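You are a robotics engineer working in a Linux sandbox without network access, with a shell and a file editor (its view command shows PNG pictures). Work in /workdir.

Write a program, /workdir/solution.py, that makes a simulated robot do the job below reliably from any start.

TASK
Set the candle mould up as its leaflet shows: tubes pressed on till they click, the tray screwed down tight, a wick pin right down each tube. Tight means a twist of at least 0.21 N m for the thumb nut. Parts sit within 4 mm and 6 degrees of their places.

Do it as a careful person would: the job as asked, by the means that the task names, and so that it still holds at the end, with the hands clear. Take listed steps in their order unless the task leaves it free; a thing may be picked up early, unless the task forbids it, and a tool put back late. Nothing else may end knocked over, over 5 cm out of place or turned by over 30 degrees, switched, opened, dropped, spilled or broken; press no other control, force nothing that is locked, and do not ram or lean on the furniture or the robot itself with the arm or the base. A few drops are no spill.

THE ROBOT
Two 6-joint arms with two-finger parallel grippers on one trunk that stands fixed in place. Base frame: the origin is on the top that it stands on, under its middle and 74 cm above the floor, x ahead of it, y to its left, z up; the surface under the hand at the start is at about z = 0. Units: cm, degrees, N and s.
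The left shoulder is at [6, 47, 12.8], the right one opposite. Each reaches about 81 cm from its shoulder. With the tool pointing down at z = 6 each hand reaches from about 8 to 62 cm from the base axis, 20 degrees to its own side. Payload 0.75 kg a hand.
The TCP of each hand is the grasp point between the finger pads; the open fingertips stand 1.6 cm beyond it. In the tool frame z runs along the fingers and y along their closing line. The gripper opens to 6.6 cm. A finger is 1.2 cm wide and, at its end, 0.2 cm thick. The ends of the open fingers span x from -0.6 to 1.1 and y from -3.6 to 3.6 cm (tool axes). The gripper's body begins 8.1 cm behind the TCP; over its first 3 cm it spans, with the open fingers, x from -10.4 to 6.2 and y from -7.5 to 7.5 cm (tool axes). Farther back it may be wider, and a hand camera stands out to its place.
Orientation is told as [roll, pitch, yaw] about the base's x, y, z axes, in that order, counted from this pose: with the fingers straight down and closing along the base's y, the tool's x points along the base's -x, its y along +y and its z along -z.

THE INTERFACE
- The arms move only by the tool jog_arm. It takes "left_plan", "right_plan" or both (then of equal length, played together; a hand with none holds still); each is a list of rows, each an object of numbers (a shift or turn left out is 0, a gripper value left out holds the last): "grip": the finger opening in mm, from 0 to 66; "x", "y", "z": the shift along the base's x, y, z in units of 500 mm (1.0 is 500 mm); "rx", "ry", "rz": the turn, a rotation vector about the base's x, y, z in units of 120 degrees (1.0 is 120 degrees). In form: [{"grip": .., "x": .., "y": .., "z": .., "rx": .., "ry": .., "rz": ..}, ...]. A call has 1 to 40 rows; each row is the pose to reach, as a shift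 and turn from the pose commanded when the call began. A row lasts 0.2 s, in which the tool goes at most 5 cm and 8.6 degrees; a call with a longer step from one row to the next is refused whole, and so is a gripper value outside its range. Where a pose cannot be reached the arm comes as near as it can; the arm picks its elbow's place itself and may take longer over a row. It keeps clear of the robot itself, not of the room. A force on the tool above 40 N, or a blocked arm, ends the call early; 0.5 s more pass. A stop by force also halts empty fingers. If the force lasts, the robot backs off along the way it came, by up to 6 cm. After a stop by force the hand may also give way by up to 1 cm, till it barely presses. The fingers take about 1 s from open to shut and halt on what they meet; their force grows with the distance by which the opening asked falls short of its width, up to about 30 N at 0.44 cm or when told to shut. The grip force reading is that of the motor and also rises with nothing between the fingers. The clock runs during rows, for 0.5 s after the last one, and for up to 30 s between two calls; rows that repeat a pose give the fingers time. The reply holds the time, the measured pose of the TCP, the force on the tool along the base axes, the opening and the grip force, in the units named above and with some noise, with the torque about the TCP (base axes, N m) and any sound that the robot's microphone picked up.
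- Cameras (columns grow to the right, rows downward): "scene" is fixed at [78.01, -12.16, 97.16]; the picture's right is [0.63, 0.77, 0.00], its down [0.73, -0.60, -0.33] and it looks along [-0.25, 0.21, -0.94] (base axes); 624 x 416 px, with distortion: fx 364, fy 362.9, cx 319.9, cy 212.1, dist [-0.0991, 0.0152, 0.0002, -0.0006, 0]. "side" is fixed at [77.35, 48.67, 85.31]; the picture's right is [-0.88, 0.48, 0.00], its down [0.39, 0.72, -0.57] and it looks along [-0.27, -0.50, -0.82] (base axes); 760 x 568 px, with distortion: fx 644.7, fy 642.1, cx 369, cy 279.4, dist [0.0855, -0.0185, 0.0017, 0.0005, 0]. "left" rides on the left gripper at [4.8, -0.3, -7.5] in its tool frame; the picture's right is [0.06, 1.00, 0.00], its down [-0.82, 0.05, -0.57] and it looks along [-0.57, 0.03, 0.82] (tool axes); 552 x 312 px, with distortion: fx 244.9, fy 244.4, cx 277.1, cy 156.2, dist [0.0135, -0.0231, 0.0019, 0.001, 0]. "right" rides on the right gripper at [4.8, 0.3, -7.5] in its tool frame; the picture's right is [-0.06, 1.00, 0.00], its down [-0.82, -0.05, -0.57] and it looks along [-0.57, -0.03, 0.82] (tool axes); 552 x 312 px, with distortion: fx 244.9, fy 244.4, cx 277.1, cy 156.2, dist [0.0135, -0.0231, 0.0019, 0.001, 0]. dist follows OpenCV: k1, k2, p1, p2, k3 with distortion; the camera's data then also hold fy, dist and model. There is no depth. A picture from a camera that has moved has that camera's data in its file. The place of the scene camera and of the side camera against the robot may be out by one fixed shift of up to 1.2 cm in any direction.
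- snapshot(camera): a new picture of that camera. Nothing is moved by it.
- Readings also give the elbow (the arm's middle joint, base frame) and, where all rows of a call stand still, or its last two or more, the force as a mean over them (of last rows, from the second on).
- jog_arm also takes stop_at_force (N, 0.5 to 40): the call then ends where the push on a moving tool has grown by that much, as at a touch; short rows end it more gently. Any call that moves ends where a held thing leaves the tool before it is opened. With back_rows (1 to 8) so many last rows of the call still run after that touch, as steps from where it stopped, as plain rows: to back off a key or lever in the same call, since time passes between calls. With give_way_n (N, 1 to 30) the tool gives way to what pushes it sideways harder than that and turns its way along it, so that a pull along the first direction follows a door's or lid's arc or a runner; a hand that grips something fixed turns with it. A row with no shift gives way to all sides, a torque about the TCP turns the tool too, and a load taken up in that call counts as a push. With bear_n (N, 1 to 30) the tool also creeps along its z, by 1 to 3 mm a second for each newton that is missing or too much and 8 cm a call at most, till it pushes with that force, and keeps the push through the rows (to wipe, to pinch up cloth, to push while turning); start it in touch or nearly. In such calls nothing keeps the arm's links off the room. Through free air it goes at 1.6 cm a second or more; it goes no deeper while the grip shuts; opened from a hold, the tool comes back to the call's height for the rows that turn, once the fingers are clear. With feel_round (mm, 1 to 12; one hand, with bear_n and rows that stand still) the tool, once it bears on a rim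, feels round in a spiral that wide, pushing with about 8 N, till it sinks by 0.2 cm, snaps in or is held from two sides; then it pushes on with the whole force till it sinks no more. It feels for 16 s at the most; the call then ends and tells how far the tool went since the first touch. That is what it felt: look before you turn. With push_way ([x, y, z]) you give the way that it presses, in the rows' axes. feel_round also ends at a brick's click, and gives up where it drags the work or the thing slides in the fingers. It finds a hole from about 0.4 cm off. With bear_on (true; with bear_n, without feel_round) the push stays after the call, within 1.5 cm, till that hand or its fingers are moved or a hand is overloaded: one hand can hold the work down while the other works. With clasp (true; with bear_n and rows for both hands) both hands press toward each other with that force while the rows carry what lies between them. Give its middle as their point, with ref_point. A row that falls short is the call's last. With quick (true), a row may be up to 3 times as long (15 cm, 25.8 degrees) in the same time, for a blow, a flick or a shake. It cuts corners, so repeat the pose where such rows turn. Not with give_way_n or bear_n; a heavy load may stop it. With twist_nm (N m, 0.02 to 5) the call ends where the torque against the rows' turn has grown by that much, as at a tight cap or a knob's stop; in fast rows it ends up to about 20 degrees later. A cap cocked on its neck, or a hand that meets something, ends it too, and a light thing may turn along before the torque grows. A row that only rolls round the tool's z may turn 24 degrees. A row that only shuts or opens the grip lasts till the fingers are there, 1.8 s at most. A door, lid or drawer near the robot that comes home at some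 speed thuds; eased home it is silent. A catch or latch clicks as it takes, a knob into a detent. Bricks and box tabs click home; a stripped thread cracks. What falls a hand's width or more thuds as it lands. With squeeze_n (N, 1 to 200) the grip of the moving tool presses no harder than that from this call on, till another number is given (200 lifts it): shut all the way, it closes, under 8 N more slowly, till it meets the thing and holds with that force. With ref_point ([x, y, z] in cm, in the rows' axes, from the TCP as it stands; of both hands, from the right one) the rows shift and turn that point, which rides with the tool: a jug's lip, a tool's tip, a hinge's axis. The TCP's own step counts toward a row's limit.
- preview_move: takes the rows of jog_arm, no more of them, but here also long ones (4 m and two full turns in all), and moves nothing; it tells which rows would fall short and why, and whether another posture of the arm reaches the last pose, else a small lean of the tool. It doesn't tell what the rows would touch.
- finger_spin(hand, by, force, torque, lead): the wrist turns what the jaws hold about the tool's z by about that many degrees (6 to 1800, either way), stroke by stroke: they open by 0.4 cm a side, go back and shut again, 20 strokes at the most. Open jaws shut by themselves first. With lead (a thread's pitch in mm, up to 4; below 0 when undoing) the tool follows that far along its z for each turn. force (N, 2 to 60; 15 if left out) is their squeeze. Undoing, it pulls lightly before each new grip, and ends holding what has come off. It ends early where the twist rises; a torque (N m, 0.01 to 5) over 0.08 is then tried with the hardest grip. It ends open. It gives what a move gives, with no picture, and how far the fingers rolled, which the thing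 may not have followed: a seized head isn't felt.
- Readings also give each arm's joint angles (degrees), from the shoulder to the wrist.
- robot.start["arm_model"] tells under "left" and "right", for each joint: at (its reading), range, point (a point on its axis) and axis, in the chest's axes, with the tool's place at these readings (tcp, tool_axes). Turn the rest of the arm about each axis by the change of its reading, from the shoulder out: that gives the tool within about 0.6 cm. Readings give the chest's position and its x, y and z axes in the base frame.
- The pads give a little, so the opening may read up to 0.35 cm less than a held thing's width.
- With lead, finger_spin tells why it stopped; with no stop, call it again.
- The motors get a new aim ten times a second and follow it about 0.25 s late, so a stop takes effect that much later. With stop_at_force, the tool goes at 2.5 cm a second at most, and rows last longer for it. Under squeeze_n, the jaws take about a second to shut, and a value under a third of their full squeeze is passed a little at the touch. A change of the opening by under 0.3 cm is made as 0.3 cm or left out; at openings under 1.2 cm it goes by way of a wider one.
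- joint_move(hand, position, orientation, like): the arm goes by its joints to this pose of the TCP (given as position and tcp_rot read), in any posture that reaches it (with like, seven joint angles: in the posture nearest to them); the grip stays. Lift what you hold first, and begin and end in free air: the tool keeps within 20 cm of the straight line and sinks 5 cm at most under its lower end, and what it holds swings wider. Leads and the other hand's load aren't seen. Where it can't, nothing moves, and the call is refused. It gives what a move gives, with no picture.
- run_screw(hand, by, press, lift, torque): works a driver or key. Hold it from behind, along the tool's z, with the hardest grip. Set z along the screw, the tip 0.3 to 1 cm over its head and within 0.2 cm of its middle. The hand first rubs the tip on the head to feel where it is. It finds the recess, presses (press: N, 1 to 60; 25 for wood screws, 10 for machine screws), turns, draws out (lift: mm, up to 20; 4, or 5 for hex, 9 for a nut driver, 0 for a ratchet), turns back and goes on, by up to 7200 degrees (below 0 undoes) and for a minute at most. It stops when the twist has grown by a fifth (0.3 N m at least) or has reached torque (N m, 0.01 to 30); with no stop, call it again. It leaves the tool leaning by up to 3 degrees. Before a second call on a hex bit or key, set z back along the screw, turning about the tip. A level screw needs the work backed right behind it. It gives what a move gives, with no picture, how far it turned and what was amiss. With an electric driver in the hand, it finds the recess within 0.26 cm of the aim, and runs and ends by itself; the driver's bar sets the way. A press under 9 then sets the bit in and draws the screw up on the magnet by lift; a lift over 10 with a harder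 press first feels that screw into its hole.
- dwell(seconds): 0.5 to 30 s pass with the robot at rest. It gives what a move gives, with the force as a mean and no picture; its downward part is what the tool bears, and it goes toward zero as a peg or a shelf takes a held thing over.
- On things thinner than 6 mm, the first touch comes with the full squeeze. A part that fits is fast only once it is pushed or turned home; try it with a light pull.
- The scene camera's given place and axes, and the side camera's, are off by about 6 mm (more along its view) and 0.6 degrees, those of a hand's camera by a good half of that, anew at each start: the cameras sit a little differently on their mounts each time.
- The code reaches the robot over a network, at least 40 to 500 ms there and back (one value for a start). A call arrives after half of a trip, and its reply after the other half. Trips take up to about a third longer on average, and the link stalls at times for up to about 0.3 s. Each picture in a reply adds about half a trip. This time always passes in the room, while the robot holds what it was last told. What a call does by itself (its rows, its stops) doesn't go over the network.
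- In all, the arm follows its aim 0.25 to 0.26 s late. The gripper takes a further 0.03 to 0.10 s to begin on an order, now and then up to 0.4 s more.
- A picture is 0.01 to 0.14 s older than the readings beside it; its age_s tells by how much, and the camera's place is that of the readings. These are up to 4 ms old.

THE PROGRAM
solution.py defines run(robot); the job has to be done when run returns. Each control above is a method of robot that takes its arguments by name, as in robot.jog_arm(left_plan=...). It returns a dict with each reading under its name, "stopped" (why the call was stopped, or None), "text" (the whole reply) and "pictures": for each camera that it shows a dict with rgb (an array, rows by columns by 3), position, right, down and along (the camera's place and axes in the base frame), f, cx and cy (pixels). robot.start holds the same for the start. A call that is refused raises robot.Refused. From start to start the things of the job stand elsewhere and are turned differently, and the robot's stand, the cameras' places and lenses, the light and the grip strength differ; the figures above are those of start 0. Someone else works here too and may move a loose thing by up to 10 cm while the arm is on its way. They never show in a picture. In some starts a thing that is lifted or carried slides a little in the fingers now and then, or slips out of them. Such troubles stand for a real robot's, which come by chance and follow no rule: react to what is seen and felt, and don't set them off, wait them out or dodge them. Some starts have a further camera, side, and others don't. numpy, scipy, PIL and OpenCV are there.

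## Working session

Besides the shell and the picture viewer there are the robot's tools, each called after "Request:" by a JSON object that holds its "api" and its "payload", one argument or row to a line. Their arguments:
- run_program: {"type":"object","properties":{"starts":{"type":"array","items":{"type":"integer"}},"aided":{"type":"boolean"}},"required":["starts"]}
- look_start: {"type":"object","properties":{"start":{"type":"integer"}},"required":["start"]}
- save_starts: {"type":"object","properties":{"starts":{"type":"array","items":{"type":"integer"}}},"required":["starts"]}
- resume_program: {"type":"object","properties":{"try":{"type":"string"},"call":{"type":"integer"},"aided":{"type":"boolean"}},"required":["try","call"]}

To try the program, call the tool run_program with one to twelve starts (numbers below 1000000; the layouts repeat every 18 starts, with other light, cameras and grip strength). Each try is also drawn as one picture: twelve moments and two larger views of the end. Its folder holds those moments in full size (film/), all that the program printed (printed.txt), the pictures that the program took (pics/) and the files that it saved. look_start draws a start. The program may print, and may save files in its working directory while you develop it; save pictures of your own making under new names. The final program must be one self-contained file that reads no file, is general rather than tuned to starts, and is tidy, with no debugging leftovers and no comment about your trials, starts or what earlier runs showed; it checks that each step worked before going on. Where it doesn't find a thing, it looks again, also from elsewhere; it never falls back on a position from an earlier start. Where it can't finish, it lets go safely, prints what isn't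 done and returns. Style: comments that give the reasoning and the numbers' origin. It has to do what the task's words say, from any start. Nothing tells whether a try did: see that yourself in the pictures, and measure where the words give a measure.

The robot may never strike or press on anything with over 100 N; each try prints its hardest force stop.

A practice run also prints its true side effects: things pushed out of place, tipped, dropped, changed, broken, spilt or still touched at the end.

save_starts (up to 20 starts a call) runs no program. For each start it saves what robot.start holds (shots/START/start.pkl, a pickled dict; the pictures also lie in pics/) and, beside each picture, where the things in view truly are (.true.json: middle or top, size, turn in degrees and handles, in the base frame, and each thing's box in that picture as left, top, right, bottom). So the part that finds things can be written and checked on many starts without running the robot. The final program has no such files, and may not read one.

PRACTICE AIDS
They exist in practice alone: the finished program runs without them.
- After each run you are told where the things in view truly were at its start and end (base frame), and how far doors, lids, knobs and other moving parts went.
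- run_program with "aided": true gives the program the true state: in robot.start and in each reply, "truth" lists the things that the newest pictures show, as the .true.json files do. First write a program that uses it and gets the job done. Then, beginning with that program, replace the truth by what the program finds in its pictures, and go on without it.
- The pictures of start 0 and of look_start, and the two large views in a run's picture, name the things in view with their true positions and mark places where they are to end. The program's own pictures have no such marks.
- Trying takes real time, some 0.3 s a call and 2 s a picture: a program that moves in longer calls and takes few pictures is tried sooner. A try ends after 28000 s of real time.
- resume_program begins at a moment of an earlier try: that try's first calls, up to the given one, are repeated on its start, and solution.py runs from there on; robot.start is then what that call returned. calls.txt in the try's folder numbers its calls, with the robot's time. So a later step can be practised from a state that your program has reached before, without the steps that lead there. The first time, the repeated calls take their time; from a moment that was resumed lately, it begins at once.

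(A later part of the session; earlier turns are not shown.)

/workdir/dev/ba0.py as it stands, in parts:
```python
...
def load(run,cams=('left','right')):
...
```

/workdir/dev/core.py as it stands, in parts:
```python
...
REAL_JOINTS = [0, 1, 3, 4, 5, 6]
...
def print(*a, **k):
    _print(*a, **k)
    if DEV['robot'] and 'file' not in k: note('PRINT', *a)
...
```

```bash
cd /workdir && cat src/i_job.py dev/aid.py dev/q2.py dev/q6.py dev/g.sh dev/world.py dev/t32.py
```

```text
# ---------------------------------------------------------------------------------------------
# The job.
# ---------------------------------------------------------------------------------------------
FINGER_EDGE = np.array([-1.05, 0, -0.95])  # on the fingers' straight edge, 2.5 cm from the tip

# How a part goes into its place. It first touches `entry` above it; it is lined up `gap` higher,
# with its leading `tips` right to `within`, and is in if it then goes `dip` deeper. A tilt
# counts with `lever` and a turn with `span`. `mouth` holds the points that a camera should see.
Fit = collections.namedtuple("Fit", "entry gap dip tips within lever span mouth")


def seat(k):
    return pose(None, (SEATS[k][0], 0, TUBE_TOP - TUBE_LENGTH / 2))


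class Job(Handler):
    def __init__(self, robot):
        super().__init__(robot)
        self.seated, self.clicked = {}, set()

    def fit_tube(self):
        goals = {k: (kind, seat(k)) for k, (_, kind) in enumerate(SEATS) if k not in self.seated}
        plan = self.fetch(self.tubes, self.tube_board.place, goals)
        arm, tube, k, clicks = plan.arm, plan.thing, plan.goal, self.clicks
        entry = PLUG_TOP - TUBE_TOP + TUBE_LENGTH
        mouth = around(TUBE_RADIUS[tube.kind] + 0.1, [entry + 0.3 - TUBE_LENGTH / 2])
        cameras = self.enter(arm, seat(k), Fit(entry, 0.5, 0.5, [-TUBE_LENGTH / 2 * UP], 0.1, 4, 0.3, mouth))
        self.press(arm, tube.state[:3, 3], range(4, 21, 3), 1.0)
        self.let_go(arm, self.foot)
        if not self.sits(tube, seat(k), cameras, 0.35, 3):
            raise Trouble("the tube doesn't stand on its plug")
        self.seated[k] = tube
        if self.clicks > clicks:
            self.clicked.add(k)

    def sits(self, thing, target, cameras, shift, tilt):
        """Whether the cameras see it within so much of the target. If so, it is taken to be there."""
        seen = max(self.look(name, thing).verdict[thing] or 0 for name in cameras)
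        off = inverse(self.foot.pose @ target) @ thing.pose
        if seen < 0.4 or norm(off[:3, 3]) > shift or angle_between(off[:3, 2], UP) > tilt:
            thing.lose()
            return False
        thing.put(self.foot.pose @ target, doubt(0.05, 3 / thing.radius), self.foot)
        return True

    def press_flat(self, k):
        """The pads slip along steel at about 20 N. For more, the nearly shut fingers are laid
        across the rim: tilted by 70 degrees, their lower edges are level."""
        tube, clicks = self.seated[k], self.clicks
        top = pose(None, tube.place + UP * TUBE_LENGTH / 2)
        poses = [top @ spin @ pose(leaning(0, 69, 180)) @ pose(None, -FINGER_EDGE) for spin in SPINS]
        stances = {arm: self.stance(arm, [shifted(m, 0.8 * UP) for m in poses], 0.6, 3, but=[tube])
                   for arm in self.arms.values()}
        arm = min(stances, key=lambda arm: stances[arm].cost)
        m = stances[arm].pose
        if m is None:
            raise Trouble("no hand gets onto the tube's rim")
        self.go(arm, arm.reach(shifted(m, 3 * UP), 0), grip=0.6)
        self.review(arm.side)
        self.look(arm.side, tube)
        m = pose(m[:3, :3], tube.place + UP * TUBE_LENGTH / 2) @ pose(None, -FINGER_EDGE)
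        self.glide(arm, shifted(m, 0.6 * UP), step=0.8)
        self.settle(arm, shifted(m, 0.6 * UP), 0.1)
        self.glide(arm, m, step=0.4)
        self.press(arm, FINGER_EDGE, range(4, 35, 3), 1.5)
        self.glide(arm, shifted(m, 3 * UP))
        if self.clicks == clicks:
            raise Trouble("the tube doesn't click")
        self.clicked.add(k)

    def fit_tubes(self):
        while len(self.clicked) < len(SEATS):
            unclicked = [k for k in self.seated if k not in self.clicked]
            self.persist(lambda: self.press_flat(unclicked[0]) if unclicked else self.fit_tube())

    def fit_tray(self):
        target, entry = pose(None, TUBE_TOP * UP), STUD_TOP - TUBE_TOP
        arm = self.fetch([self.tray], self.tray.place, {0: (None, target)}).arm
        holes = grid((-POST_X, POST_X), [0], [0])
        mouth = np.vstack([around(0.6, [entry]) + hole for hole in holes])
        cameras = self.enter(arm, target, Fit(entry, 0.4, 0.7, holes, 0.07, 4, POST_X, mouth))
        self.glide(arm, self.aligned(arm, self.foot.pose @ target), step=0.4)
        self.let_go(arm, self.foot)
        if not self.sits(self.tray, target, cameras, 0.3, 2):
            raise Trouble("the tray doesn't lie on the tubes")

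    def persist(self, step, tries=5):
        for left in range(tries - 1, -1, -1):
            try:
                return step()
            except Trouble as trouble:
                print("Trouble:", trouble)
                self.recover()
                if not left:
                    raise

    def recover(self):
        """Get the hands free and out from among the things; each step is tried for itself."""
        for arm, step in itertools.product(self.arms.values(), (self.back_off, self.stow, self.stow, self.leave)):
            try:
                step(arm)
            except Trouble as trouble:
                print("Trouble:", trouble)

    def back_off(self, arm):
        if arm.load and arm.exit is not None:
            arm.exit = None
            self.glide(arm, shifted(arm.pose, RISES[arm.load.name][1] * UP))

    def stow(self, arm):
        """Stand the load on a free spot, or else lay it where it came from."""
        thing = arm.load
        if thing:
            held = [Plan(0, arm, thing, Grip(0, inverse(thing.state), arm.width), None, None, None)]
            costs = [(plan.cost + norm(spot[:3, 3] - thing.place) / 20, spot)
                     for spot in self.spots(thing) for plan in self.extend(held, spot, True)]
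            self.put_down(arm, min(costs + [(10, arm.origin)], key=lambda option: option[0])[1])

    def leave(self, arm):
        if arm.load or arm.exit is not None:
            arm.exit = UP if arm.exit is None else arm.exit
            self.let_go(arm)


# ===== development aids =====
import pickle, time, os, traceback, sys
np.set_printoptions(precision=2, suppress=True, linewidth=200)
DEV = {'log': None, 'robot': None, 'n': 0, 'quiet': ('left joints allow', 'right joints allow')}
def note(*a):
    r = DEV['robot']
    if DEV['log'] is None: DEV['log'] = open('notes.txt', 'w') if r else sys.stdout
    print('%4d' % (r.count if r else 0), *a, file=DEV['log'], flush=True)
class Logged:
    def __init__(s, robot, count=0):
        s._r = robot; s.start = robot.start; s.Refused = robot.Refused; s.log = [('start', {}, robot.start, None)]; s.rig = None; s.time = 0; s.count = count; DEV['robot'] = s; s.t0 = time.time()
    def __getattr__(s, name):
        def f(**k):
            aims = {h: (a.aim.copy(), a.lost) for h, a in s.rig.arms.items()} if s.rig else None
            try: r = getattr(s._r, name)(**k)
            except s.Refused as e: note('REFUSED', name, e); raise
            s.count += 1
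            s.log.append((name, k, r if name != 'snapshot' else {}, aims, s.count)); s.time = r.get('time', s.time)
            odd = [l for l in r['text'].split('\n') if not l.startswith(('left_', 'right_', 'time', 'chest', 'truth'))] if name != 'snapshot' else []
            odd = [l for l in odd if l.strip() and not l.startswith(DEV.get('quiet', ('zzz',)))]
            if odd: note('  <', name, {a: b for a, b in k.items() if 'plan' not in a and name != 'joint_move'}, ' | '.join(odd)[:420])
            return r
        return f
    def save(s): pickle.dump(s.log, open('log.pkl', 'wb'))
def truth_world(rig, truth):
    out = {}
    for t in truth:
        n = t['name']; c = np.array(t['centre'], float); flat = pose(rot_z(t['yaw']), (c[0], c[1], 0)); d = doubt((.05, .05, .005), (.01, .01, .4))
        if 'foot' in n: th = rig.add('foot', foot_shape()); th.put(flat, d)
        elif 'tray' in n: th = rig.add('tray', tray_shape()); th.put(flat, d)
        elif n == 'tube board': th = rig.add('tube board', tube_board_shape()); th.put(flat, d)
        elif n == 'wick pin board': th = rig.add('pin board', pin_board_shape()); th.put(flat, d)
        elif 'leaflet' in n: th = rig.add('leaflet', leaflet_shape()); th.put(flat @ pose(rot_z(180)) @ pose(rot_x(-LEAFLET_LEAN), (0, -9.87, 0)) if flat[0, 1] > 0 else flat @ pose(rot_x(-LEAFLET_LEAN), (0, -9.87, 0)), doubt((.5, .5, .01), (1, .01, 1)))
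        elif n == 'wick pin': th = rig.add('pin', pin_shape()); th.put(pose(None, c - (0, 0, PIN_LENGTH / 2)), doubt(.1, .7))
        elif 'nut' in n: th = rig.add('nut', nut_shape()); th.put(pose(None, c), doubt(.1, 1 + t.get('tilt', 0)))
        elif 'tube' in n:
            kind = n.split()[0]; th = rig.add('tube', tube_shape(kind), kind); th.put(pose(None, c), doubt(.1, 1))
        else: continue
        th.true = t; out.setdefault(th.name, []).append(th)
    return out
def overlay(view, things, scale=2, verdict=None):
    im = cv2.resize(view.rgb[..., ::-1], None, fx=scale, fy=scale, interpolation=cv2.INTER_CUBIC)
    for th in things:
        if not th.found: continue
        t = Trace(view, th); v = (verdict or {}).get(th)
        col = (255, 160, 0) if v is None else (0, 255, 0) if v >= .3 else (255, 0, 255)
        for u in t.uv: cv2.circle(im, tuple(int(round(x)) for x in (u + .5) * scale - .5), 1 if scale > 2 else 0, col, -1)
        if len(t.uv) and v is not None: cv2.putText(im, '%.2f' % v, tuple(int(x) for x in t.uv.max(0) * scale), 0, .45, (255, 255, 0), 1)
    return im
def tag(t): return (t.kind or t.name).replace(' board', 'B')
def brief(x):
    if isinstance(x, Arm): return x.side
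    if isinstance(x, Plan): return 'Plan(%.1f %s %s take %.1f %s give %.1f %s)' % (x.cost, x.arm.side, tag(x.thing), x.take.cost, brief(x.take.pose), x.give.cost, brief(x.give.pose)) + ' goal ' + brief(x.goal)
    if isinstance(x, Fit) or callable(x) or isinstance(x, dict) and 'left_opening' not in x: return ''
    if isinstance(x, Thing): return tag(x)
    if isinstance(x, np.ndarray): return str(x[:3, 3].round(2)) + ('/%.0f' % angle_between(x[:3, 2], -UP)) if x.shape == (4, 4) else str(x.round(1)) if x.ndim == 1 else '..'
    if isinstance(x, (list, tuple)): return '[' + ','.join(map(brief, x[:6])) + ']'
    if isinstance(x, float): return '%.2f' % x
    if isinstance(x, dict): return ('STOP ' if x.get('stopped') else '') + 'open %.2f %.2f' % (x['left_opening'], x['right_opening'])
    if isinstance(x, View): return ''
    if hasattr(x, 'brief'): return x.brief()
    return str(x)[:40]
def traced(cls, *names, after=False):
    for name in names:
        def wrap(f, name=name):
            def g(self, *a, **k):
                if not after: note('>', name, *map(brief, a))
                t = time.time(); r = f(self, *a, **k)
                if after: note(' ', name, *map(brief, a), '->', brief(r), '(%.1fs)' % (time.time() - t))
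                return r
            return g
        if hasattr(cls, name): setattr(cls, name, wrap(getattr(cls, name)))
_look = Bench.look
def look(self, name, *a, **k):
    v = _look(self, name, *a, **k)
    note('  look', name, ' '.join('%s %.2f' % (tag(t), s) for t, s in v.verdict.items() if s is not None))
    if DEV['robot']:
        os.makedirs('o', exist_ok=True); cv2.imwrite('o/%04d_%s.jpg' % (DEV['robot'].count, name), overlay(v, self.things, 2, v.verdict), [1, 88])
    return v
Bench.look = look
_find = find
def find(rig, views, wanted, region, least):
    if DEV['robot'] and wanted[0].name in ('tube', 'nut', 'pin'): dump(rig, 'find%04d.pk' % DEV['robot'].count, (views, wanted, region, least), views)
    t = time.time(); r = _find(rig, views, wanted, region, least)
    note('  find', brief(wanted), np.round(region), '->', [brief(t.pose) if t.found else None for t in wanted], ['%s %.2f' % (k or '', s) for s, k, _ in sorted(r, key=lambda t: -t[0])[:5]], '(%.1fs)' % (time.time() - t))
    return r
traced(Rig, 'travel', 'settle', after=True)
traced(Bench, 'hunt', 'seek_nearby')
traced(Rig, 'grip', after=True)
traced(Handler, 'take', 'bring', 'watch', 'let_go', 'put_down')
traced(Handler, 'inspect', 'line_up', 'height', after=True)
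traced(Planner, 'choose', after=True)
traced(Job, 'recover', 'press_flat')
_sits = Job.sits
def sits(self, thing, target, cameras, *a):
    put, lose = thing.put, thing.lose
    def spy(m, *a, **k):
        del thing.put; rel(self, thing, target); put(m, *a, **k)
    thing.put = spy
    r = _sits(self, thing, target, cameras, *a); note('SITS', r); return r
Job.sits = sits
_lu, _h = Handler.line_up, Handler.height
def tips(self, thing, target, fit):
    m = min([inverse(self.foot.pose @ target) @ thing.pose @ s for s in (SPINS[0], SPINS[12])], key=lambda m: -m[0, 0]) if thing is self.tray else inverse(self.foot.pose @ target) @ thing.pose
    note('   TIPS', *(apply(m, fit.tips) - fit.tips), 'tilt', m[:2, 2] / DEG)
def lu(self, arm, cameras, target, height, fit):
    r = _lu(self, arm, cameras, target, height, fit); tips(self, arm.load, target, fit); return r
def hh(self, thing, target, fit):
    tips(self, thing, target, fit); return _h(self, thing, target, fit)
Handler.line_up, Handler.height = lu, hh
_print = print
def print(*a, **k):
    _print(*a, **k)
    if DEV['robot'] and 'file' not in k: note('PRINT', *a)
def as_core():
    import types
    if __name__ == 'core': return
    m = sys.modules['core'] = types.ModuleType('core'); m.__dict__.update(globals())
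    for c in list(globals().values()):
        if isinstance(c, type) and c.__module__ == __name__: c.__module__ = 'core'
def dump(job, file, extra, views=()):
    as_core(); r, job.robot = job.robot, None
    vs = list(job.samples.values()) + list(views); kept = [dict(v.__dict__) for v in vs]
    for v in vs: v._gaps, v._nearness, v._paints, v.smooth = {}, {}, {}, None
    try: pickle.dump((job, extra, vs), open(file, 'wb'))
    finally:
        job.robot = r
        for v, k in list(zip(vs, kept))[::-1]: v.__dict__.update(k)
def undump(file):
    as_core(); job, extra, vs = pickle.load(open(file, 'rb'))
    for v in vs: v.smooth = cv2.GaussianBlur(v.rgb.astype(np.float32), (0, 0), 0.7); v._gaps = {}
    return job, extra
def checkpoint(job, name):
    r = job.robot; dump(job, '%s.ck' % name, r.count); note('CHECKPOINT', name, 'time %.0f real %.0f' % (r.time, time.time() - r.t0))

def start_job(robot, ck=None):
    if ck:
        job, count = undump(ck); robot = Logged(robot, count); job.robot = robot
        for a in job.arms.values(): a.read(robot.start) if 'left_opening' in robot.start else 0
    else: robot = Logged(robot); job = Job(robot)
    robot.rig = job
    return robot, job
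def rel(job, thing, target):
    m = inverse(target) @ inverse(job.foot.pose) @ thing.pose
    note('REL', tag(thing), m[:3, 3], 'tilt', m[:2, 2] * np.sign(m[2, 2]) / DEG)
_play = Rig.play
def play(self, arm, aims, *a, **k):
    r = _play(self, arm, aims, *a, **k)
    if sys._getframe(1).f_code.co_name == 'press':
        L = sys._getframe(1).f_locals; note('    push', L['push'], 'F', arm.force, 'd', apply(arm.pose, L['point']) - apply(L['goal'], L['point']), 'q-q*', arm.q - L['q'], 'extra', L['extra'])
    return r
Rig.play = play
def resume(robot, name):
    import glob
    s = os.getcwd().rsplit('_start', 1)[1]
    f = sorted(glob.glob('/workdir/runs/*_start%s/%s.ck' % (s, name)))[-1]
    return start_job(robot, f)
def run(robot):
    robot, job = start_job(robot)
    try:
        job.survey(); checkpoint(job, 'survey')
        job.fit_tubes(); checkpoint(job, 'tubes')
    except Exception: traceback.print_exc()
    finally: robot.save()
def run(robot):
    robot, job = resume(robot, 'tubes')
    try:
        job.persist(job.fit_tray, 2); checkpoint(job, 'tray')
    except Exception: traceback.print_exc()
    finally: robot.save()
#!/bin/bash
for d in "$@"; do echo "== $d"; egrep "choose|CHECKPOINT|heard|REL|PRINT|SITS|stopped|line_up|TIPS|reach" /workdir/runs/$d/notes.txt | cut -c1-170 | sed 's/\[slim,stout,slim,stout,slim,stout\]//'; done
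from core import *
from t9 import truth_of, R
def world(s, stage):
    r=R(); r.start=pickle.load(open(f'/workdir/shots/{s}/start.pkl','rb')); j=Job(r); T=truth_of(s); d=doubt(.01,.01)
    pins=iter(j.pins); nuts=iter(j.nuts)
    if not any(t['name']=='wick pin board' for t in T):
        P=[t for t in T if t['name']=='wick pin']; c=np.mean([t['centre'] for t in P],0); y=P[0]['yaw']
        T=T+[dict(name='wick pin board',centre=c-rot_z(y)@(0,4.5,0),yaw=y)]
    for t in T:
        n=t['name']; c=np.array(t['centre'],float); flat=pose(rot_z(t['yaw']),(c[0],c[1],0))
        if 'foot' in n: j.foot.put(flat,d)
        elif 'tray' in n: j.tray.put(flat,d)
        elif n=='tube board': j.tube_board.put(flat,d)
        elif n=='wick pin board': j.pin_board.put(flat,d)
        elif 'leaflet' in n: j.leaflet.put((flat@pose(rot_z(180)) if flat[0,1]>0 else flat)@pose(rot_x(-LEAFLET_LEAN),(0,-9.87,0)),d)
        elif n=='wick pin': next(pins).put(pose(None,c-(0,0,PIN_LENGTH/2)),d)
        elif 'mould tube' in n and stage<0:
            [u for u in j.tubes if u.kind==n.split()[0] and not u.found][0].put(pose(rot_z(t['yaw'])@rot_x(t.get('tilt',0)),c),d)
    for t in T:
        if 'nut' in t['name']:
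            c=np.array(t['centre'],float); o=apply(inverse(j.pin_board.pose),c); k=int(abs(o[1])-8>abs(o[0])-9); out=j.pin_board.pose[:3,k]*np.sign(o[k])
            next(nuts).put(pose(rot_z(heading(out))@rot_y(t['tilt']),c),d)
    for k,(x,kind) in enumerate(SEATS if stage>=0 else ()):
        t=[t for t in j.tubes if t.kind==kind and not t.found][0]; t.put(j.foot.pose@seat(k),d,j.foot)
    if stage>0: j.tray.put(j.foot.pose@pose(None,(0,0,TUBE_TOP)),d,j.foot)
    for a in j.arms.values(): a.q=PARKED.copy()
    return j
def desc(p):
    if not p: return '   none   '
    return '%s %4.1f t%2.0f/%2.0f%s e%2.0f/%2.0f'%(p.arm.side[0],p.cost,angle_between(p.take.pose[:3,2],-UP),angle_between(p.give.pose[:3,2],-UP),'^' if p.give.pose[2,0]>0 else 'v',p.arm.reach(p.take.pose)[2],p.arm.reach(p.give.pose)[2])
from world import *
for s in range(int(sys.argv[1]),18,2):
    j=world(s,0); t0=time.time()
    p=j.choose([j.tray],{0:(None,pose(None,TUBE_TOP*UP))})
    print('%2d'%s,desc(p),p and (p.grip.pose[:3,3],p.grip.width, p.take.cost.round(1),p.give.cost.round(1)),'%.0fs'%(time.time()-t0),flush=True)
```

```bash
cd /workdir && cut -c1-260 runs/024_start0/notes.txt | head -120
```

```text
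 230 > hunt [tray] [55.4  4.6 -0. ] 
 231   look scene foot 0.73 tray 0.83 tubeB 0.92 pinB 0.88
 232   look side foot 0.77 tray 0.87 tubeB 0.96 pinB 0.84
 233   travel left [ 31.2  24.8  64.2  35.7  58.2 108.9] -> None (2.7s)
 234   look left foot 0.77 tubeB 0.95 pinB 0.87
 234   find [tray] [ 37.  73. -13.  23.] -> ['[55.36  4.54 -0.  ]/180'] [' 0.71', ' 0.71', ' 0.34', ' 0.29'] (2.4s)
 234   choose [tray]  -> Plan(4.2 right tray take 2.3 [51.63 -2.7   1.93]/30 give 0.0 [38.33 -2.71 13.12]/30) goal 0 (0.7s)
 234 > take Plan(4.2 right tray take 2.3 [51.63 -2.7   1.93]/30 give 0.0 [38.33 -2.71 13.12]/30) goal 0
 235   travel right [ 36.1  41.   61.4  24.8  58.1 125. ] -> None (3.7s)
 236   look right foot 0.25 tray 0.78 tubeB 0.87
 236   inspect right tray -> tray (0.6s)
 238   look right foot 0.74 tray 0.83
 238   settle right [51.47 -4.39  4.96]/30 0.30 -> 0.14 (0.0s)
 240   settle right [51.67 -3.05  2.62]/30 0.15 -> 0.07 (0.8s)
 242   settle right [51.73 -2.66  1.93]/30 0.15 -> 0.06 (0.8s)
 243   grip right 0 -> open 6.61 0.21 (1.1s)
 245   look right foot 0.62 tray 0.85
 245 > bring right [41.18  4.91 11.19]/180
 246   travel right [ 48.3  23.2  74.2  20.6  60.1 133. ] -> None (4.5s)
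 246 > watch right .. [[38.37 -2.6  12.96]/30,[38.15 -6.05 19.05]/30] right
 248   travel left [ 59.3 -12.5 118.6 -16.   42.   24.4] -> None (9.0s)
 249   look left foot 0.79 tubeB 0.48 pinB 0.73
 250   look left foot 0.81 tubeB 0.51 pinB 0.73 tray 0.75
 251   look right foot 1.00 tray 0.31
 251   settle right [38.38 -2.58 15.38]/33 0.07 [41.2  4.9 13.5] [1,1,0.30,4,4,13.10] -> 1.27 (0.0s)
 257   settle right [38.38 -2.58 15.38]/33 0.05 [41.2  4.9 13.5] [1,1,0.30,4,4,13.10] -> 0.67 (8.8s)
 258   look left foot 0.80 tubeB 0.49 pinB 0.73 tray 0.79
 259   look right foot 0.92 tray 0.31
 259   settle right [38.4  -2.55 15.37]/35 0.07 [41.2  4.9 13.5] [1,1,0.30,4,4,13.10] -> 0.67 (0.0s)
 264   settle right [38.4  -2.55 15.37]/35 0.05 [41.2  4.9 13.5] [1,1,0.30,4,4,13.10] -> 0.58 (9.5s)
 265   look left foot 0.80 tubeB 0.48 pinB 0.75 tray 0.78
 266   look right foot 0.83 tray 0.37
 266   settle right [38.41 -2.5  15.37]/38 0.07 [41.2  4.9 13.5] [1,1,0.30,4,4,13.10] -> 0.75 (0.0s)
 271   settle right [38.41 -2.5  15.37]/38 0.05 [41.2  4.9 13.5] [1,1,0.30,4,4,13.10] -> 0.64 (10.4s)
 272   look left foot 0.79 tubeB 0.49 pinB 0.78 tray 0.77
 273   look right foot 0.77 tray 0.14
 273   settle right [38.43 -2.52 15.33]/40 0.07 [41.2  4.9 13.5] [1,1,0.30,4,4,13.10] -> 0.72 (0.0s)
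 278   settle right [38.43 -2.52 15.33]/40 0.05 [41.2  4.9 13.5] [1,1,0.30,4,4,13.10] -> 0.74 (10.9s)
 279   look left foot 0.81 tubeB 0.48 pinB 0.75 tray 0.34
 280   look right foot 0.85 tray 0.34
 281   look left foot 0.82 tubeB 0.49 pinB 0.75 tray 0.84
 282   look right foot 0.96 tray 0.87
 282   settle right [38.51 -2.91 15.18]/47 0.07 [41.2  4.9 13.5] [1,1,0.30,4,4,13.10] -> 2.47 (0.0s)
 285   < jog_arm {} stopped in row 4 (right hand): the held thing left the tool; the commanded pose is now the measured one
 285 PRINT Trouble: the tray slipped out of the fingers
 285 > recover
 285 > let_go right
 286   grip right 1.20 -> open 6.61 1.19 (0.8s)
 287 > hunt [tray] [39.8  5.6 13.6] 
 288   look scene foot 0.58 tubeB 0.94 pinB 0.87
 289   look side foot 0.61 tubeB 0.96 pinB 0.84
 291   travel left [ 43.2  -1.4 100.7  33.2  42.9 114.2] -> None (3.6s)
 292   look left foot 0.55 tubeB 0.82 pinB 0.60
 292   find [tray] [ 22.  58. -12.  24.] -> [None] [' 0.13', ' 0.12', ' 0.11', ' 0.08'] (2.4s)
 292   choose [tray]  True -> None (0.0s)
 292   choose [tray]  -> None (0.0s)
 293   travel left [ 87.7 -33.9 126.4   4.3  57.6  77.9] -> None (7.2s)
 294   look left 
 294   find [tray] [  4.  40. -12.  24.] -> [None] [' 0.17', ' 0.17', ' 0.14', ' 0.11'] (1.7s)
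 294   choose [tray]  True -> None (0.0s)
 294   choose [tray]  -> None (0.0s)
 296   travel right [ 36.7   8.   83.4  27.7  65.9 121.9] -> None (2.8s)
 297   look right foot 0.62 tubeB 0.93
 297   find [tray] [ 22.  58. -30.   6.] -> [None] [' 0.14', ' 0.13', ' 0.12', ' 0.08'] (2.2s)
 297   choose [tray]  True -> None (0.0s)
 297   choose [tray]  -> None (0.0s)
 298   travel left [ 22.1  -4.5  97.7  30.1  66.6 116.2] -> None (4.6s)
 299   look left foot 0.71 pinB 0.90
 299   find [tray] [22. 58.  6. 42.] -> [None] [' 0.16', ' 0.10', ' 0.08', ' 0.07'] (2.2s)
 299   choose [tray]  True -> None (0.0s)
 299   choose [tray]  -> None (0.0s)
 300   travel left [ 28.7  28.5  58.1  36.1  61.6 108.2] -> None (2.6s)
 301   look left foot 0.52 tubeB 0.93 pinB 0.85
 301   find [tray] [ 40.  76. -12.  24.] -> [None] [' 0.09', ' 0.09', ' 0.08', ' 0.08'] (2.3s)
 301   choose [tray]  True -> None (0.0s)
 301   choose [tray]  -> None (0.0s)
 302   travel right [ 62.7 -23.5 119.4  21.9  72.1  53.1] -> None (4.3s)
 303   look right foot 0.81 tubeB 0.98
 303   find [tray] [  4.  40. -30.   6.] -> [None] [' 0.15', ' 0.15', ' 0.13', ' 0.09'] (2.0s)
 303   choose [tray]  True -> None (0.0s)
 303   choose [tray]  -> None (0.0s)
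 305   travel left [ 15.7 -44.8 135.7   8.7  85.1 -68.5] -> None (5.8s)
 306   look left foot 0.70 tubeB 0.58 pinB 0.96
 306   find [tray] [ 4. 40.  6. 42.] -> [None] [' 0.10', ' 0.09', ' 0.02', ' 0.01'] (1.8s)
 306   choose [tray]  True -> None (0.0s)
 306   choose [tray]  -> None (0.0s)
 307   travel right [ 17.   28.7  60.4  46.4  69.9 105.2] -> None (4.1s)
 308   look right foot 0.65 tubeB 0.93
 308   find [tray] [ 40.  76. -30.   6.] -> [None] [' 0.08', ' 0.05', ' 0.04', ' 0.04'] (2.4s)
 308   choose [tray]  True -> None (0.0s)
 308   choose [tray]  -> None (0.0s)
 309   travel left [  31.5   25.9   55.8  -24.    72.  -140. ] -> None (3.6s)
 310   look left foot 0.76 pinB 0.85
 310   find [tray] [40. 76.  6. 42.] -> [None] [' 0.08', ' 0.08', ' 0.07', ' 0.07'] (2.4s)
 310   choose [tray]  True -> None (0.0s)
 310   choose [tray]  -> None (0.0s)
 311   travel right [ 10.5  -6.  100.5  34.5  77.1  96.6] -> None (2.9s)
 312   look right tubeB 0.92
 312   find [tray] [ 22.  58. -48. -12.] -> [None] [' 0.07', ' 0.06', ' 0.03', ' 0.01'] (2.4s)
 312   choose [tray]  True -> None (0.0s)
 312   choose [tray]  -> None (0.0s)
 313   travel left [  19.3  -21.2  113.9  -22.6   59.  -142.5] -> None (3.2s)
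 314   look left pinB 0.81
 314   find [tray] [22. 58. 24. 60.] -> [None] [' 0.14', ' 0.06', ' 0.02', ' 0.01'] (2.3s)
 314   choose [tray]  True -> None (0.0s)
 314   choose [tray]  -> None (0.0s)
 315   travel left [  34.1   40.2   48.8  -32.8   37.8 -120.9] -> None (3.3s)
 316   look left 
 316   find [tray] [ 58.  94. -12.  24.] -> [None] [' 0.09', ' 0.08', ' 0.08', ' 0.08'] (2.5s)
 316   choose [tray]  True -> None (0.0s)
 316   choose [tray]  -> None (0.0s)
 317   travel right [ 22.8 -39.8 127.4  31.3  76.2 111.1] -> None (3.0s)
 318   look right tubeB 0.97
 318   find [tray] [  4.  40. -48. -12.] -> [None] [' 0.06', ' 0.06', ' 0.02', ' 0.01'] (2.3s)
 318   choose [tray]  True -> None (0.0s)
 318   choose [tray]  -> None (0.0s)
 320   travel left [  57.1  -51.6  131.2  -33.5   88.6 -114.2] -> None (4.1s)
 321   look left foot 0.79 pinB 0.89
 321   find [tray] [ 4. 40. 24. 60.] -> [None] [' 0.08', ' 0.08', ' 0.01', ' 0.01'] (2.2s)
 321   choose [tray]  True -> None (0.0s)
```

```bash
cd /workdir && python3 dev/show.py 2 0.6 runs/024_start0/o/0250_left.jpg runs/024_start0/o/0258_left.jpg runs/024_start0/o/0272_left.jpg runs/024_start0/o/0281_left.jpg runs/024_start0/o/0251_right.jpg runs/024_start0/o/0282_right.jpg; cat dev/show.py
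```

```text
import cv2,numpy as np,sys,glob
def sheet(ims,cols,out,scale=1,labels=None):
    ims=[cv2.resize(i,None,fx=scale,fy=scale,interpolation=cv2.INTER_CUBIC if scale>=1 else cv2.INTER_AREA) for i in ims]
    h=max(i.shape[0] for i in ims);w=max(i.shape[1] for i in ims)
    rows=(len(ims)+cols-1)//cols
    S=np.zeros((rows*h,cols*w,3),np.uint8)
    for k,i in enumerate(ims):
        y,x=k//cols*h,k%cols*w
        S[y:y+i.shape[0],x:x+i.shape[1]]=i
        if labels: cv2.putText(S,str(labels[k]),(x+4,y+16),0,0.5,(0,255,0),1)
    cv2.imwrite(out,S)
if __name__=='__main__':
    cols=int(sys.argv[1]);scale=float(sys.argv[2]);fs=sys.argv[3:]
    sheet([cv2.imread(f) for f in fs],cols,'/workdir/view/a.png',scale,[f.split('/')[-1][:-4] for f in fs])
```

View /workdir/view/a.png

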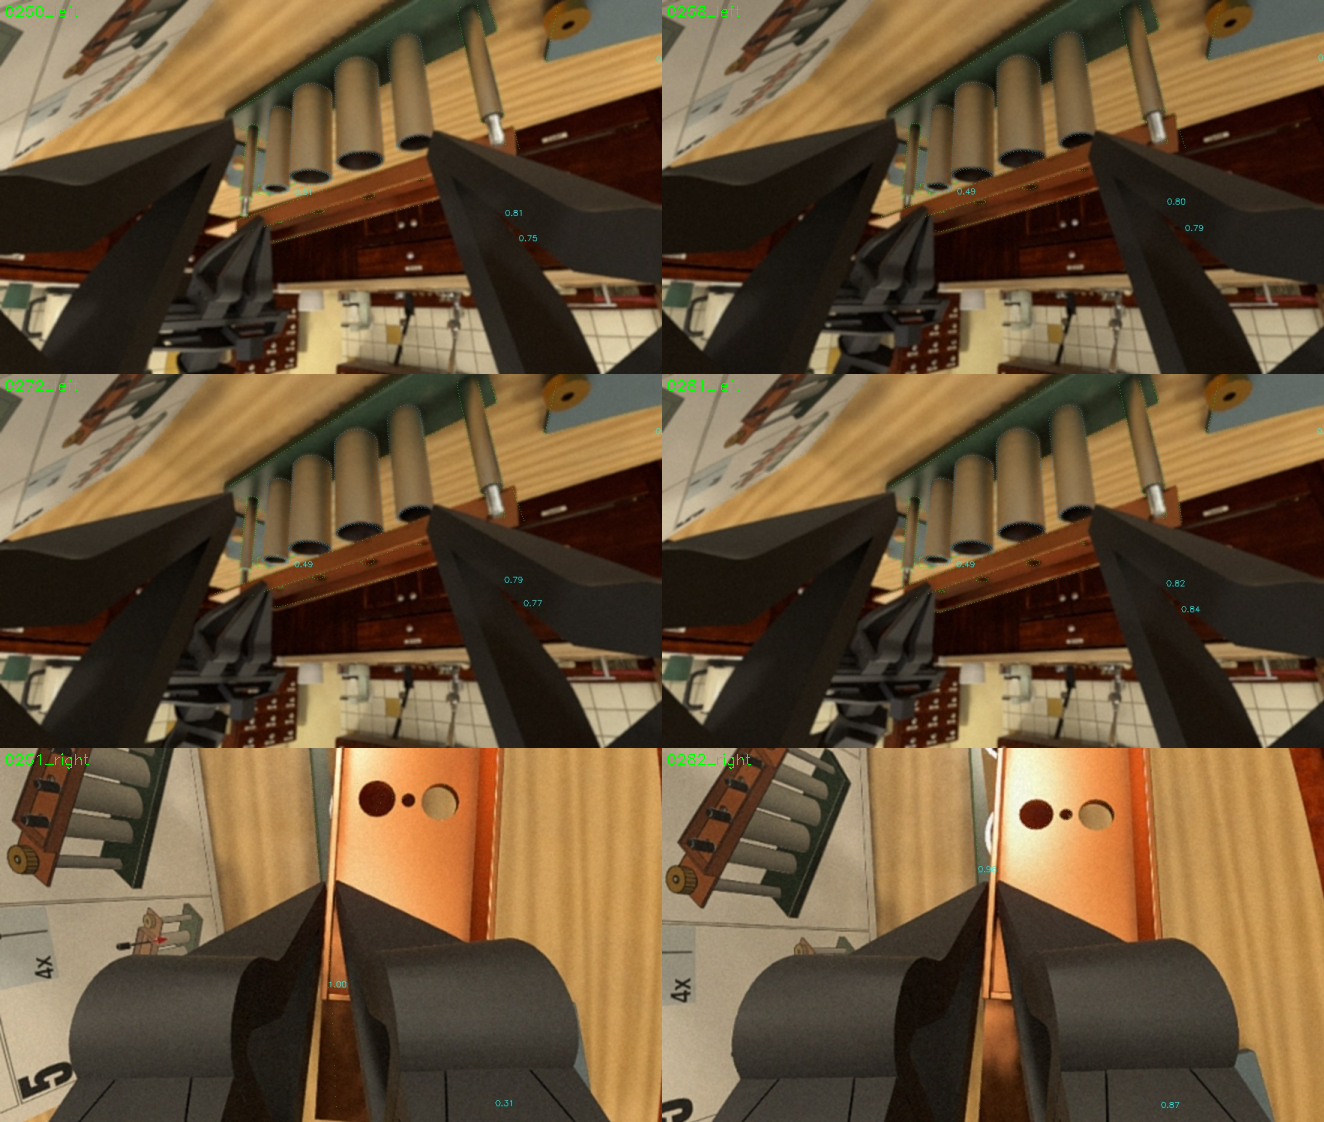

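```bash
cd /workdir && cat > dev/t33.py <<'E'
from core import *
log=pickle.load(open(sys.argv[1]+'/log.pkl','rb')); side=sys.argv[2]
for e in log[1:]:
    name,k,r,aims,n=e
    if int(sys.argv[3])<=n<=int(sys.argv[4]) and name!='snapshot':
        print(n,name[:4],'%.0f'%r['time'],'aim0',aims[side][0],'q',np.array(r[side+'_joint angles'])[REAL_JOINTS],'F',r[side+'_contact_force'],'T',r[side+'_ft_torque'],r[side+'_opening'],r[side+'_gripper_force'])
print(log[0][2].get('arm_model',{}).get(side,{}).get('range'))
E
cd dev && python3 t33.py ../runs/024_start0 right 240 286; python3 -c "
import pickle;s=pickle.load(open('/workdir/shots/0/start.pkl','rb'));print(s['arm_model']['right']['range'])"
```

```text
240 jog_ 431 aim0 [ 38.83  48.16  55.19  23.19  53.12 127.84] q [ 39.   49.7  55.3  22.6  53.3 128.2] F [-4.4, -3.9, -1.8] T [0.23, -0.24, -0.1] 1.82 0.1
241 jog_ 433 aim0 [ 38.96  48.29  54.81  22.57  53.42 128.37] q [ 39.3  50.7  54.8  23.1  52.6 128. ] F [7.0, 6.1, 0.1] T [-0.19, 0.11, 0.04] 1.82 0.0
242 jog_ 434 aim0 [ 39.11  49.4   54.12  23.15  52.82 128.05] q [ 39.2  50.7  54.9  22.6  52.5 128. ] F [6.4, 3.7, 1.2] T [-0.12, 0.3, 0.15] 1.82 0.0
243 jog_ 435 aim0 [ 39.26  49.25  54.33  22.61  52.58 128.4 ] q [ 39.2  50.7  54.9  22.6  52.4 128.2] F [11.5, 7.8, 0.3] T [-0.39, 0.29, 0.23] 0.21 30.5
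244 jog_ 437 aim0 [ 39.26  49.25  54.33  22.61  52.58 128.4 ] q [ 39.2  49.6  50.9  21.1  58.1 131. ] F [2.8, 1.5, -5.8] T [0.07, -0.12, -0.1] 0.21 29.9
246 jog_ 441 aim0 [ 39.23  46.78  51.23  21.22  57.48 130.89] q [ 48.2  23.6  75.   18.9  58.1 135.9] F [8.5, 6.0, -3.9] T [0.15, -0.16, -0.62] 0.32 30.0
247 jog_ 446 aim0 [ 48.72  21.67  74.3   19.13  58.64 134.51] q [ 48.3  23.5  75.   18.9  58.4 135.9] F [3.3, 1.1, -4.5] T [0.11, -0.19, -0.64] 0.32 29.8
248 jog_ 448 aim0 [ 48.72  21.67  74.3   19.13  58.64 134.51] q [ 48.3  23.5  75.   18.8  58.4 135.9] F [4.2, 2.6, -2.6] T [0.06, -0.09, -0.59] 0.32 29.9
252 jog_ 451 aim0 [ 48.72  21.67  74.3   19.13  58.64 134.51] q [ 47.1  22.9  80.   24.1  52.3 130.3] F [10.5, 9.1, 1.1] T [-0.28, 0.05, -0.43] 0.32 30.1
253 jog_ 452 aim0 [ 47.63  21.08  79.46  24.3   52.73 128.94] q [ 47.1  22.7  80.   24.1  52.4 130.3] F [5.4, 2.1, -1.7] T [0.03, 0.04, -0.46] 0.32 29.7
254 jog_ 453 aim0 [ 47.68  21.04  79.53  24.17  52.63 129.  ] q [ 47.2  22.4  80.   23.9  52.3 130.3] F [9.1, 6.9, 1.1] T [-0.32, 0.32, -0.38] 0.32 30.0
255 jog_ 455 aim0 [ 47.69  21.03  79.54  24.17  52.61 129.  ] q [ 47.3  22.4  79.5  23.7  53.4 130.4] F [-1.4, -3.4, -1.2] T [-0.25, 0.09, -0.31] 0.35 30.1
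256 jog_ 456 aim0 [ 47.65  21.31  78.91  24.01  53.38 129.34] q [ 47.3  22.4  79.5  23.6  53.3 130.4] F [-1.1, -3.5, -1.2] T [-0.3, 0.06, -0.32] 0.35 30.3
257 jog_ 458 aim0 [ 47.58  21.33  78.99  24.28  53.32 129.15] q [ 47.3  22.4  79.5  23.9  53.  130.2] F [4.8, 3.4, -0.1] T [-0.37, 0.11, -0.26] 0.32 29.8
260 jog_ 460 aim0 [ 47.63  21.31  79.01  24.14  53.25 129.21] q [ 46.8  21.9  80.8  25.7  51.1 128.8] F [0.2, -1.5, -4.4] T [-0.01, -0.37, -0.6] 0.28 30.3
261 jog_ 461 aim0 [ 47.28  20.66  80.31  26.06  51.27 127.49] q [ 47.   21.9  80.8  26.1  51.2 128.4] F [4.0, 0.9, -0.3] T [-0.14, 0.24, -0.29] 0.32 30.6
262 jog_ 462 aim0 [ 47.11  20.84  80.27  26.5   51.42 127.25] q [ 46.7  21.9  80.8  26.4  51.8 128.3] F [-3.8, -6.3, -4.8] T [-0.05, 0.17, -0.38] 0.32 29.8
263 jog_ 464 aim0 [ 46.98  20.83  80.29  26.9   51.5  127.01] q [ 46.9  21.9  80.8  26.3  51.2 128.5] F [-2.2, -3.7, -3.7] T [0.08, -0.16, -0.51] 0.32 30.2
264 jog_ 465 aim0 [ 47.11  20.82  80.29  26.53  51.41 127.24] q [ 46.9  21.9  80.8  26.1  51.2 128.4] F [-3.1, -4.7, -3.2] T [0.01, -0.26, -0.55] 0.32 30.1
267 jog_ 467 aim0 [ 47.14  20.84  80.26  26.41  51.44 127.32] q [ 46.5  21.3  82.7  28.6  48.9 126.2] F [5.9, 1.9, 0.1] T [-0.17, 0.22, -0.35] 0.32 30.1
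268 jog_ 469 aim0 [ 46.89  19.95  82.31  28.88  49.02 125.02] q [ 46.1  21.3  82.7  29.8  49.3 125.4] F [2.8, -1.0, 0.0] T [-0.09, 0.18, -0.31] 0.32 30.2
269 jog_ 470 aim0 [ 46.51  20.19  82.2   29.88  49.41 124.51] q [ 46.4  21.3  82.7  29.3  48.8 125.6] F [2.2, 0.9, -0.8] T [-0.17, -0.15, -0.38] 0.32 30.6
270 jog_ 472 aim0 [ 46.59  20.17  82.23  29.66  49.29 124.64] q [ 46.1  21.3  82.7  30.1  49.4 125.3] F [1.5, -2.2, -1.0] T [-0.07, 0.18, -0.33] 0.32 29.2
271 jog_ 473 aim0 [ 46.39  20.2   82.21  30.25  49.5  124.29] q [ 46.2  21.3  82.7  29.4  49.2 125.3] F [-2.2, -1.8, -4.2] T [0.07, -0.36, -0.5] 0.32 29.9
274 jog_ 475 aim0 [ 46.54  20.19  82.24  29.82  49.33 124.55] q [ 45.7  20.6  84.9  32.5  46.8 122.7] F [1.8, -1.3, -0.2] T [-0.25, 0.24, -0.25] 0.28 29.8
275 jog_ 477 aim0 [ 46.18  19.5   84.11  32.6   47.11 121.99] q [ 45.9  20.6  85.   32.4  46.3 122.8] F [4.2, 3.3, -0.2] T [-0.13, -0.02, -0.36] 0.28 30.1
276 jog_ 478 aim0 [ 46.18  19.48  84.42  32.63  46.75 121.84] q [ 45.4  20.6  85.   33.3  46.8 122.2] F [4.2, 2.0, 0.6] T [-0.06, 0.18, -0.24] 0.28 30.0
277 jog_ 480 aim0 [ 45.89  19.48  84.47  33.58  46.98 121.23] q [ 45.9  20.6  85.   32.7  46.3 122.3] F [-3.9, -4.7, -2.6] T [0.31, -0.25, -0.62] 0.32 29.7
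278 jog_ 481 aim0 [ 46.08  19.49  84.48  33.02  46.76 121.55] q [ 45.3  20.6  85.   33.7  46.7 121.6] F [6.6, 2.5, 1.7] T [-0.09, 0.21, -0.23] 0.28 30.2
283 jog_ 484 aim0 [ 45.93  19.49  84.47  33.49  46.96 121.28] q [ 41.4  21.7  88.3  48.2  47.8 106.8] F [3.4, 0.2, -2.3] T [-0.42, -0.32, -1.14] 0.38 29.7
284 jog_ 485 aim0 [ 42.19  20.13  87.69  48.59  48.51 104.6 ] q [ 41.4  21.2  88.3  48.1  48.2 106.4] F [-2.6, -4.1, -2.9] T [-0.22, -0.13, -0.82] 0.45 30.0
285 jog_ 487 aim0 [ 42.28  20.08  87.75  48.4   48.43 104.65] q [ 43.3  21.2  88.2  48.5  49.3 102.7] F [3.4, 3.2, 2.2] T [-0.11, 0.0, 0.08] 0.0 22.6
286 jog_ 488 aim0 [ 43.28  21.21  88.21  48.51  49.31 102.73] q [ 43.3  21.2  88.2  48.5  49.3 102.7] F [1.2, 2.5, 0.2] T [-0.02, -0.07, -0.1] 1.19 0.1
[[-175.0, 175.0], [-104.0, 70.0], [0.0, 0.0], [2.0, 178.0], [-175.0, 175.0], [-105.0, 126.0], [-175.0, 175.0]]
[[-175.0, 175.0], [-104.0, 70.0], [0.0, 0.0], [2.0, 178.0], [-175.0, 175.0], [-105.0, 126.0], [-175.0, 175.0]]
```

```bash
cd /workdir && python3 - <<'E'
import cv2
a=[cv2.imread('runs/024_start0/o/%s.jpg'%n) for n in ('0250_left','0272_left')]
ims=[cv2.resize(i[100:400,640:1000],None,fx=1.6,fy=1.6,interpolation=cv2.INTER_CUBIC) for i in a]
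b=[cv2.resize(i[220:520,280:640],None,fx=1.6,fy=1.6,interpolation=cv2.INTER_CUBIC) for i in a]
cv2.imwrite('view/a.png',cv2.vconcat([cv2.hconcat([b[0],ims[0]]),cv2.hconcat([b[1],ims[1]])]))
E
ls runs/024_start0 runs/024_start0/film
```

```text
runs/024_start0:
calls.txt
film
film.png
log.pkl
notes.txt
o
pics
printed.txt
solution.py

runs/024_start0/film:
00_0s.png
01_39s.png
02_77s.png
03_108s.png
04_135s.png
05_171s.png
06_231s.png
07_291s.png
08_362s.png
09_435s.png
10_556s.png
11_667s.png
```

View /workdir/view/a.png

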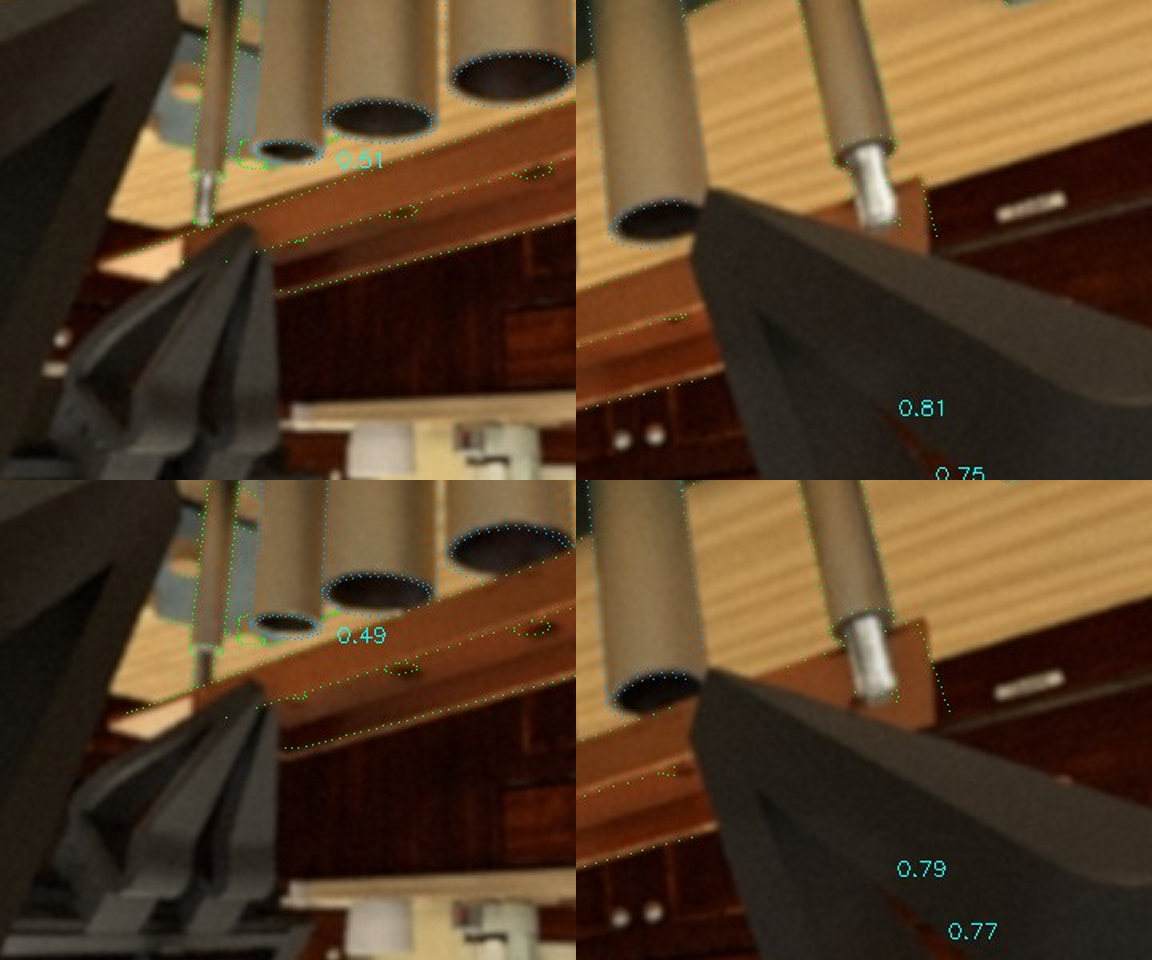

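```bash
cd /workdir && grep -l "left the tool" runs/*/notes.txt runs/*/printed.txt 2>/dev/null; grep -c "> take" runs/*/notes.txt | tr '\n' ' '; for f in $(grep -l "left the tool" runs/*/notes.txt); do echo $f; grep -B6 "left the tool" $f | cut -c1-200; done; tail -5 runs/024_start0/calls.txt
```

```text
runs/020_start8/notes.txt
runs/024_start0/notes.txt
runs/009_start0/notes.txt:0 runs/009_start9/notes.txt:0 runs/010_start1/notes.txt:0 runs/010_start12/notes.txt:0 runs/010_start17/notes.txt:0 runs/010_start4/notes.txt:0 runs/010_start5/notes.txt:0 runs/010_start8/notes.txt:0 runs/011_start0/notes.txt:1 runs/011_start12/notes.txt:1 runs/013_start0/notes.txt:0 runs/014_start0/notes.txt:0 runs/015_start0/notes.txt:0 runs/016_start0/notes.txt:1 runs/016_start1/notes.txt:1 runs/016_start5/notes.txt:1 runs/017_start1/notes.txt:0 runs/018_start1/notes.txt:0 runs/019_start1/notes.txt:2 runs/019_start5/notes.txt:2 runs/020_start0/notes.txt:4 runs/020_start14/notes.txt:2 runs/020_start5/notes.txt:2 runs/020_start8/notes.txt:1 runs/021_start0/notes.txt:4 runs/021_start14/notes.txt:7 runs/021_start3/notes.txt:4 runs/021_start5/notes.txt:5 runs/021_start8/notes.txt:8 runs/022_start3/notes.txt:6 runs/023_start3/notes.txt:1 runs/024_start0/notes.txt:1 runs/020_start8/notes.txt
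  27   inspect right stout -> stout (1.1s)
  29   look right foot 0.65 tray 0.79 tubeB 0.91 stout 0.77
  29   settle right [ 60.67 -26.28  10.9 ]/45 0.30 -> 0.14 (0.0s)
  30   settle right [ 61.16 -24.42   9.  ]/45 0.15 -> 0.06 (0.0s)
  32   settle right [ 61.31 -23.88   8.44]/45 0.15 -> 0.10 (0.9s)
  33   grip right 0 -> open 6.60 4.02 (1.3s)
  34   < jog_arm {} stopped in row 8 (right hand): the held thing left the tool; the commanded pose is now the measured one
runs/024_start0/notes.txt
 278   settle right [38.43 -2.52 15.33]/40 0.05 [41.2  4.9 13.5] [1,1,0.30,4,4,13.10] -> 0.74 (10.9s)
 279   look left foot 0.81 tubeB 0.48 pinB 0.75 tray 0.34
 280   look right foot 0.85 tray 0.34
 281   look left foot 0.82 tubeB 0.49 pinB 0.75 tray 0.84
 282   look right foot 0.96 tray 0.87
 282   settle right [38.51 -2.91 15.18]/47 0.07 [41.2  4.9 13.5] [1,1,0.30,4,4,13.10] -> 2.47 (0.0s)
 285   < jog_arm {} stopped in row 4 (right hand): the held thing left the tool; the commanded pose is now the measured one
345 658.1 s snapshot
346 662.4 s jog_arm
347 662.5 s snapshot
348 666.9 s jog_arm
349 667.1 s snapshot
```

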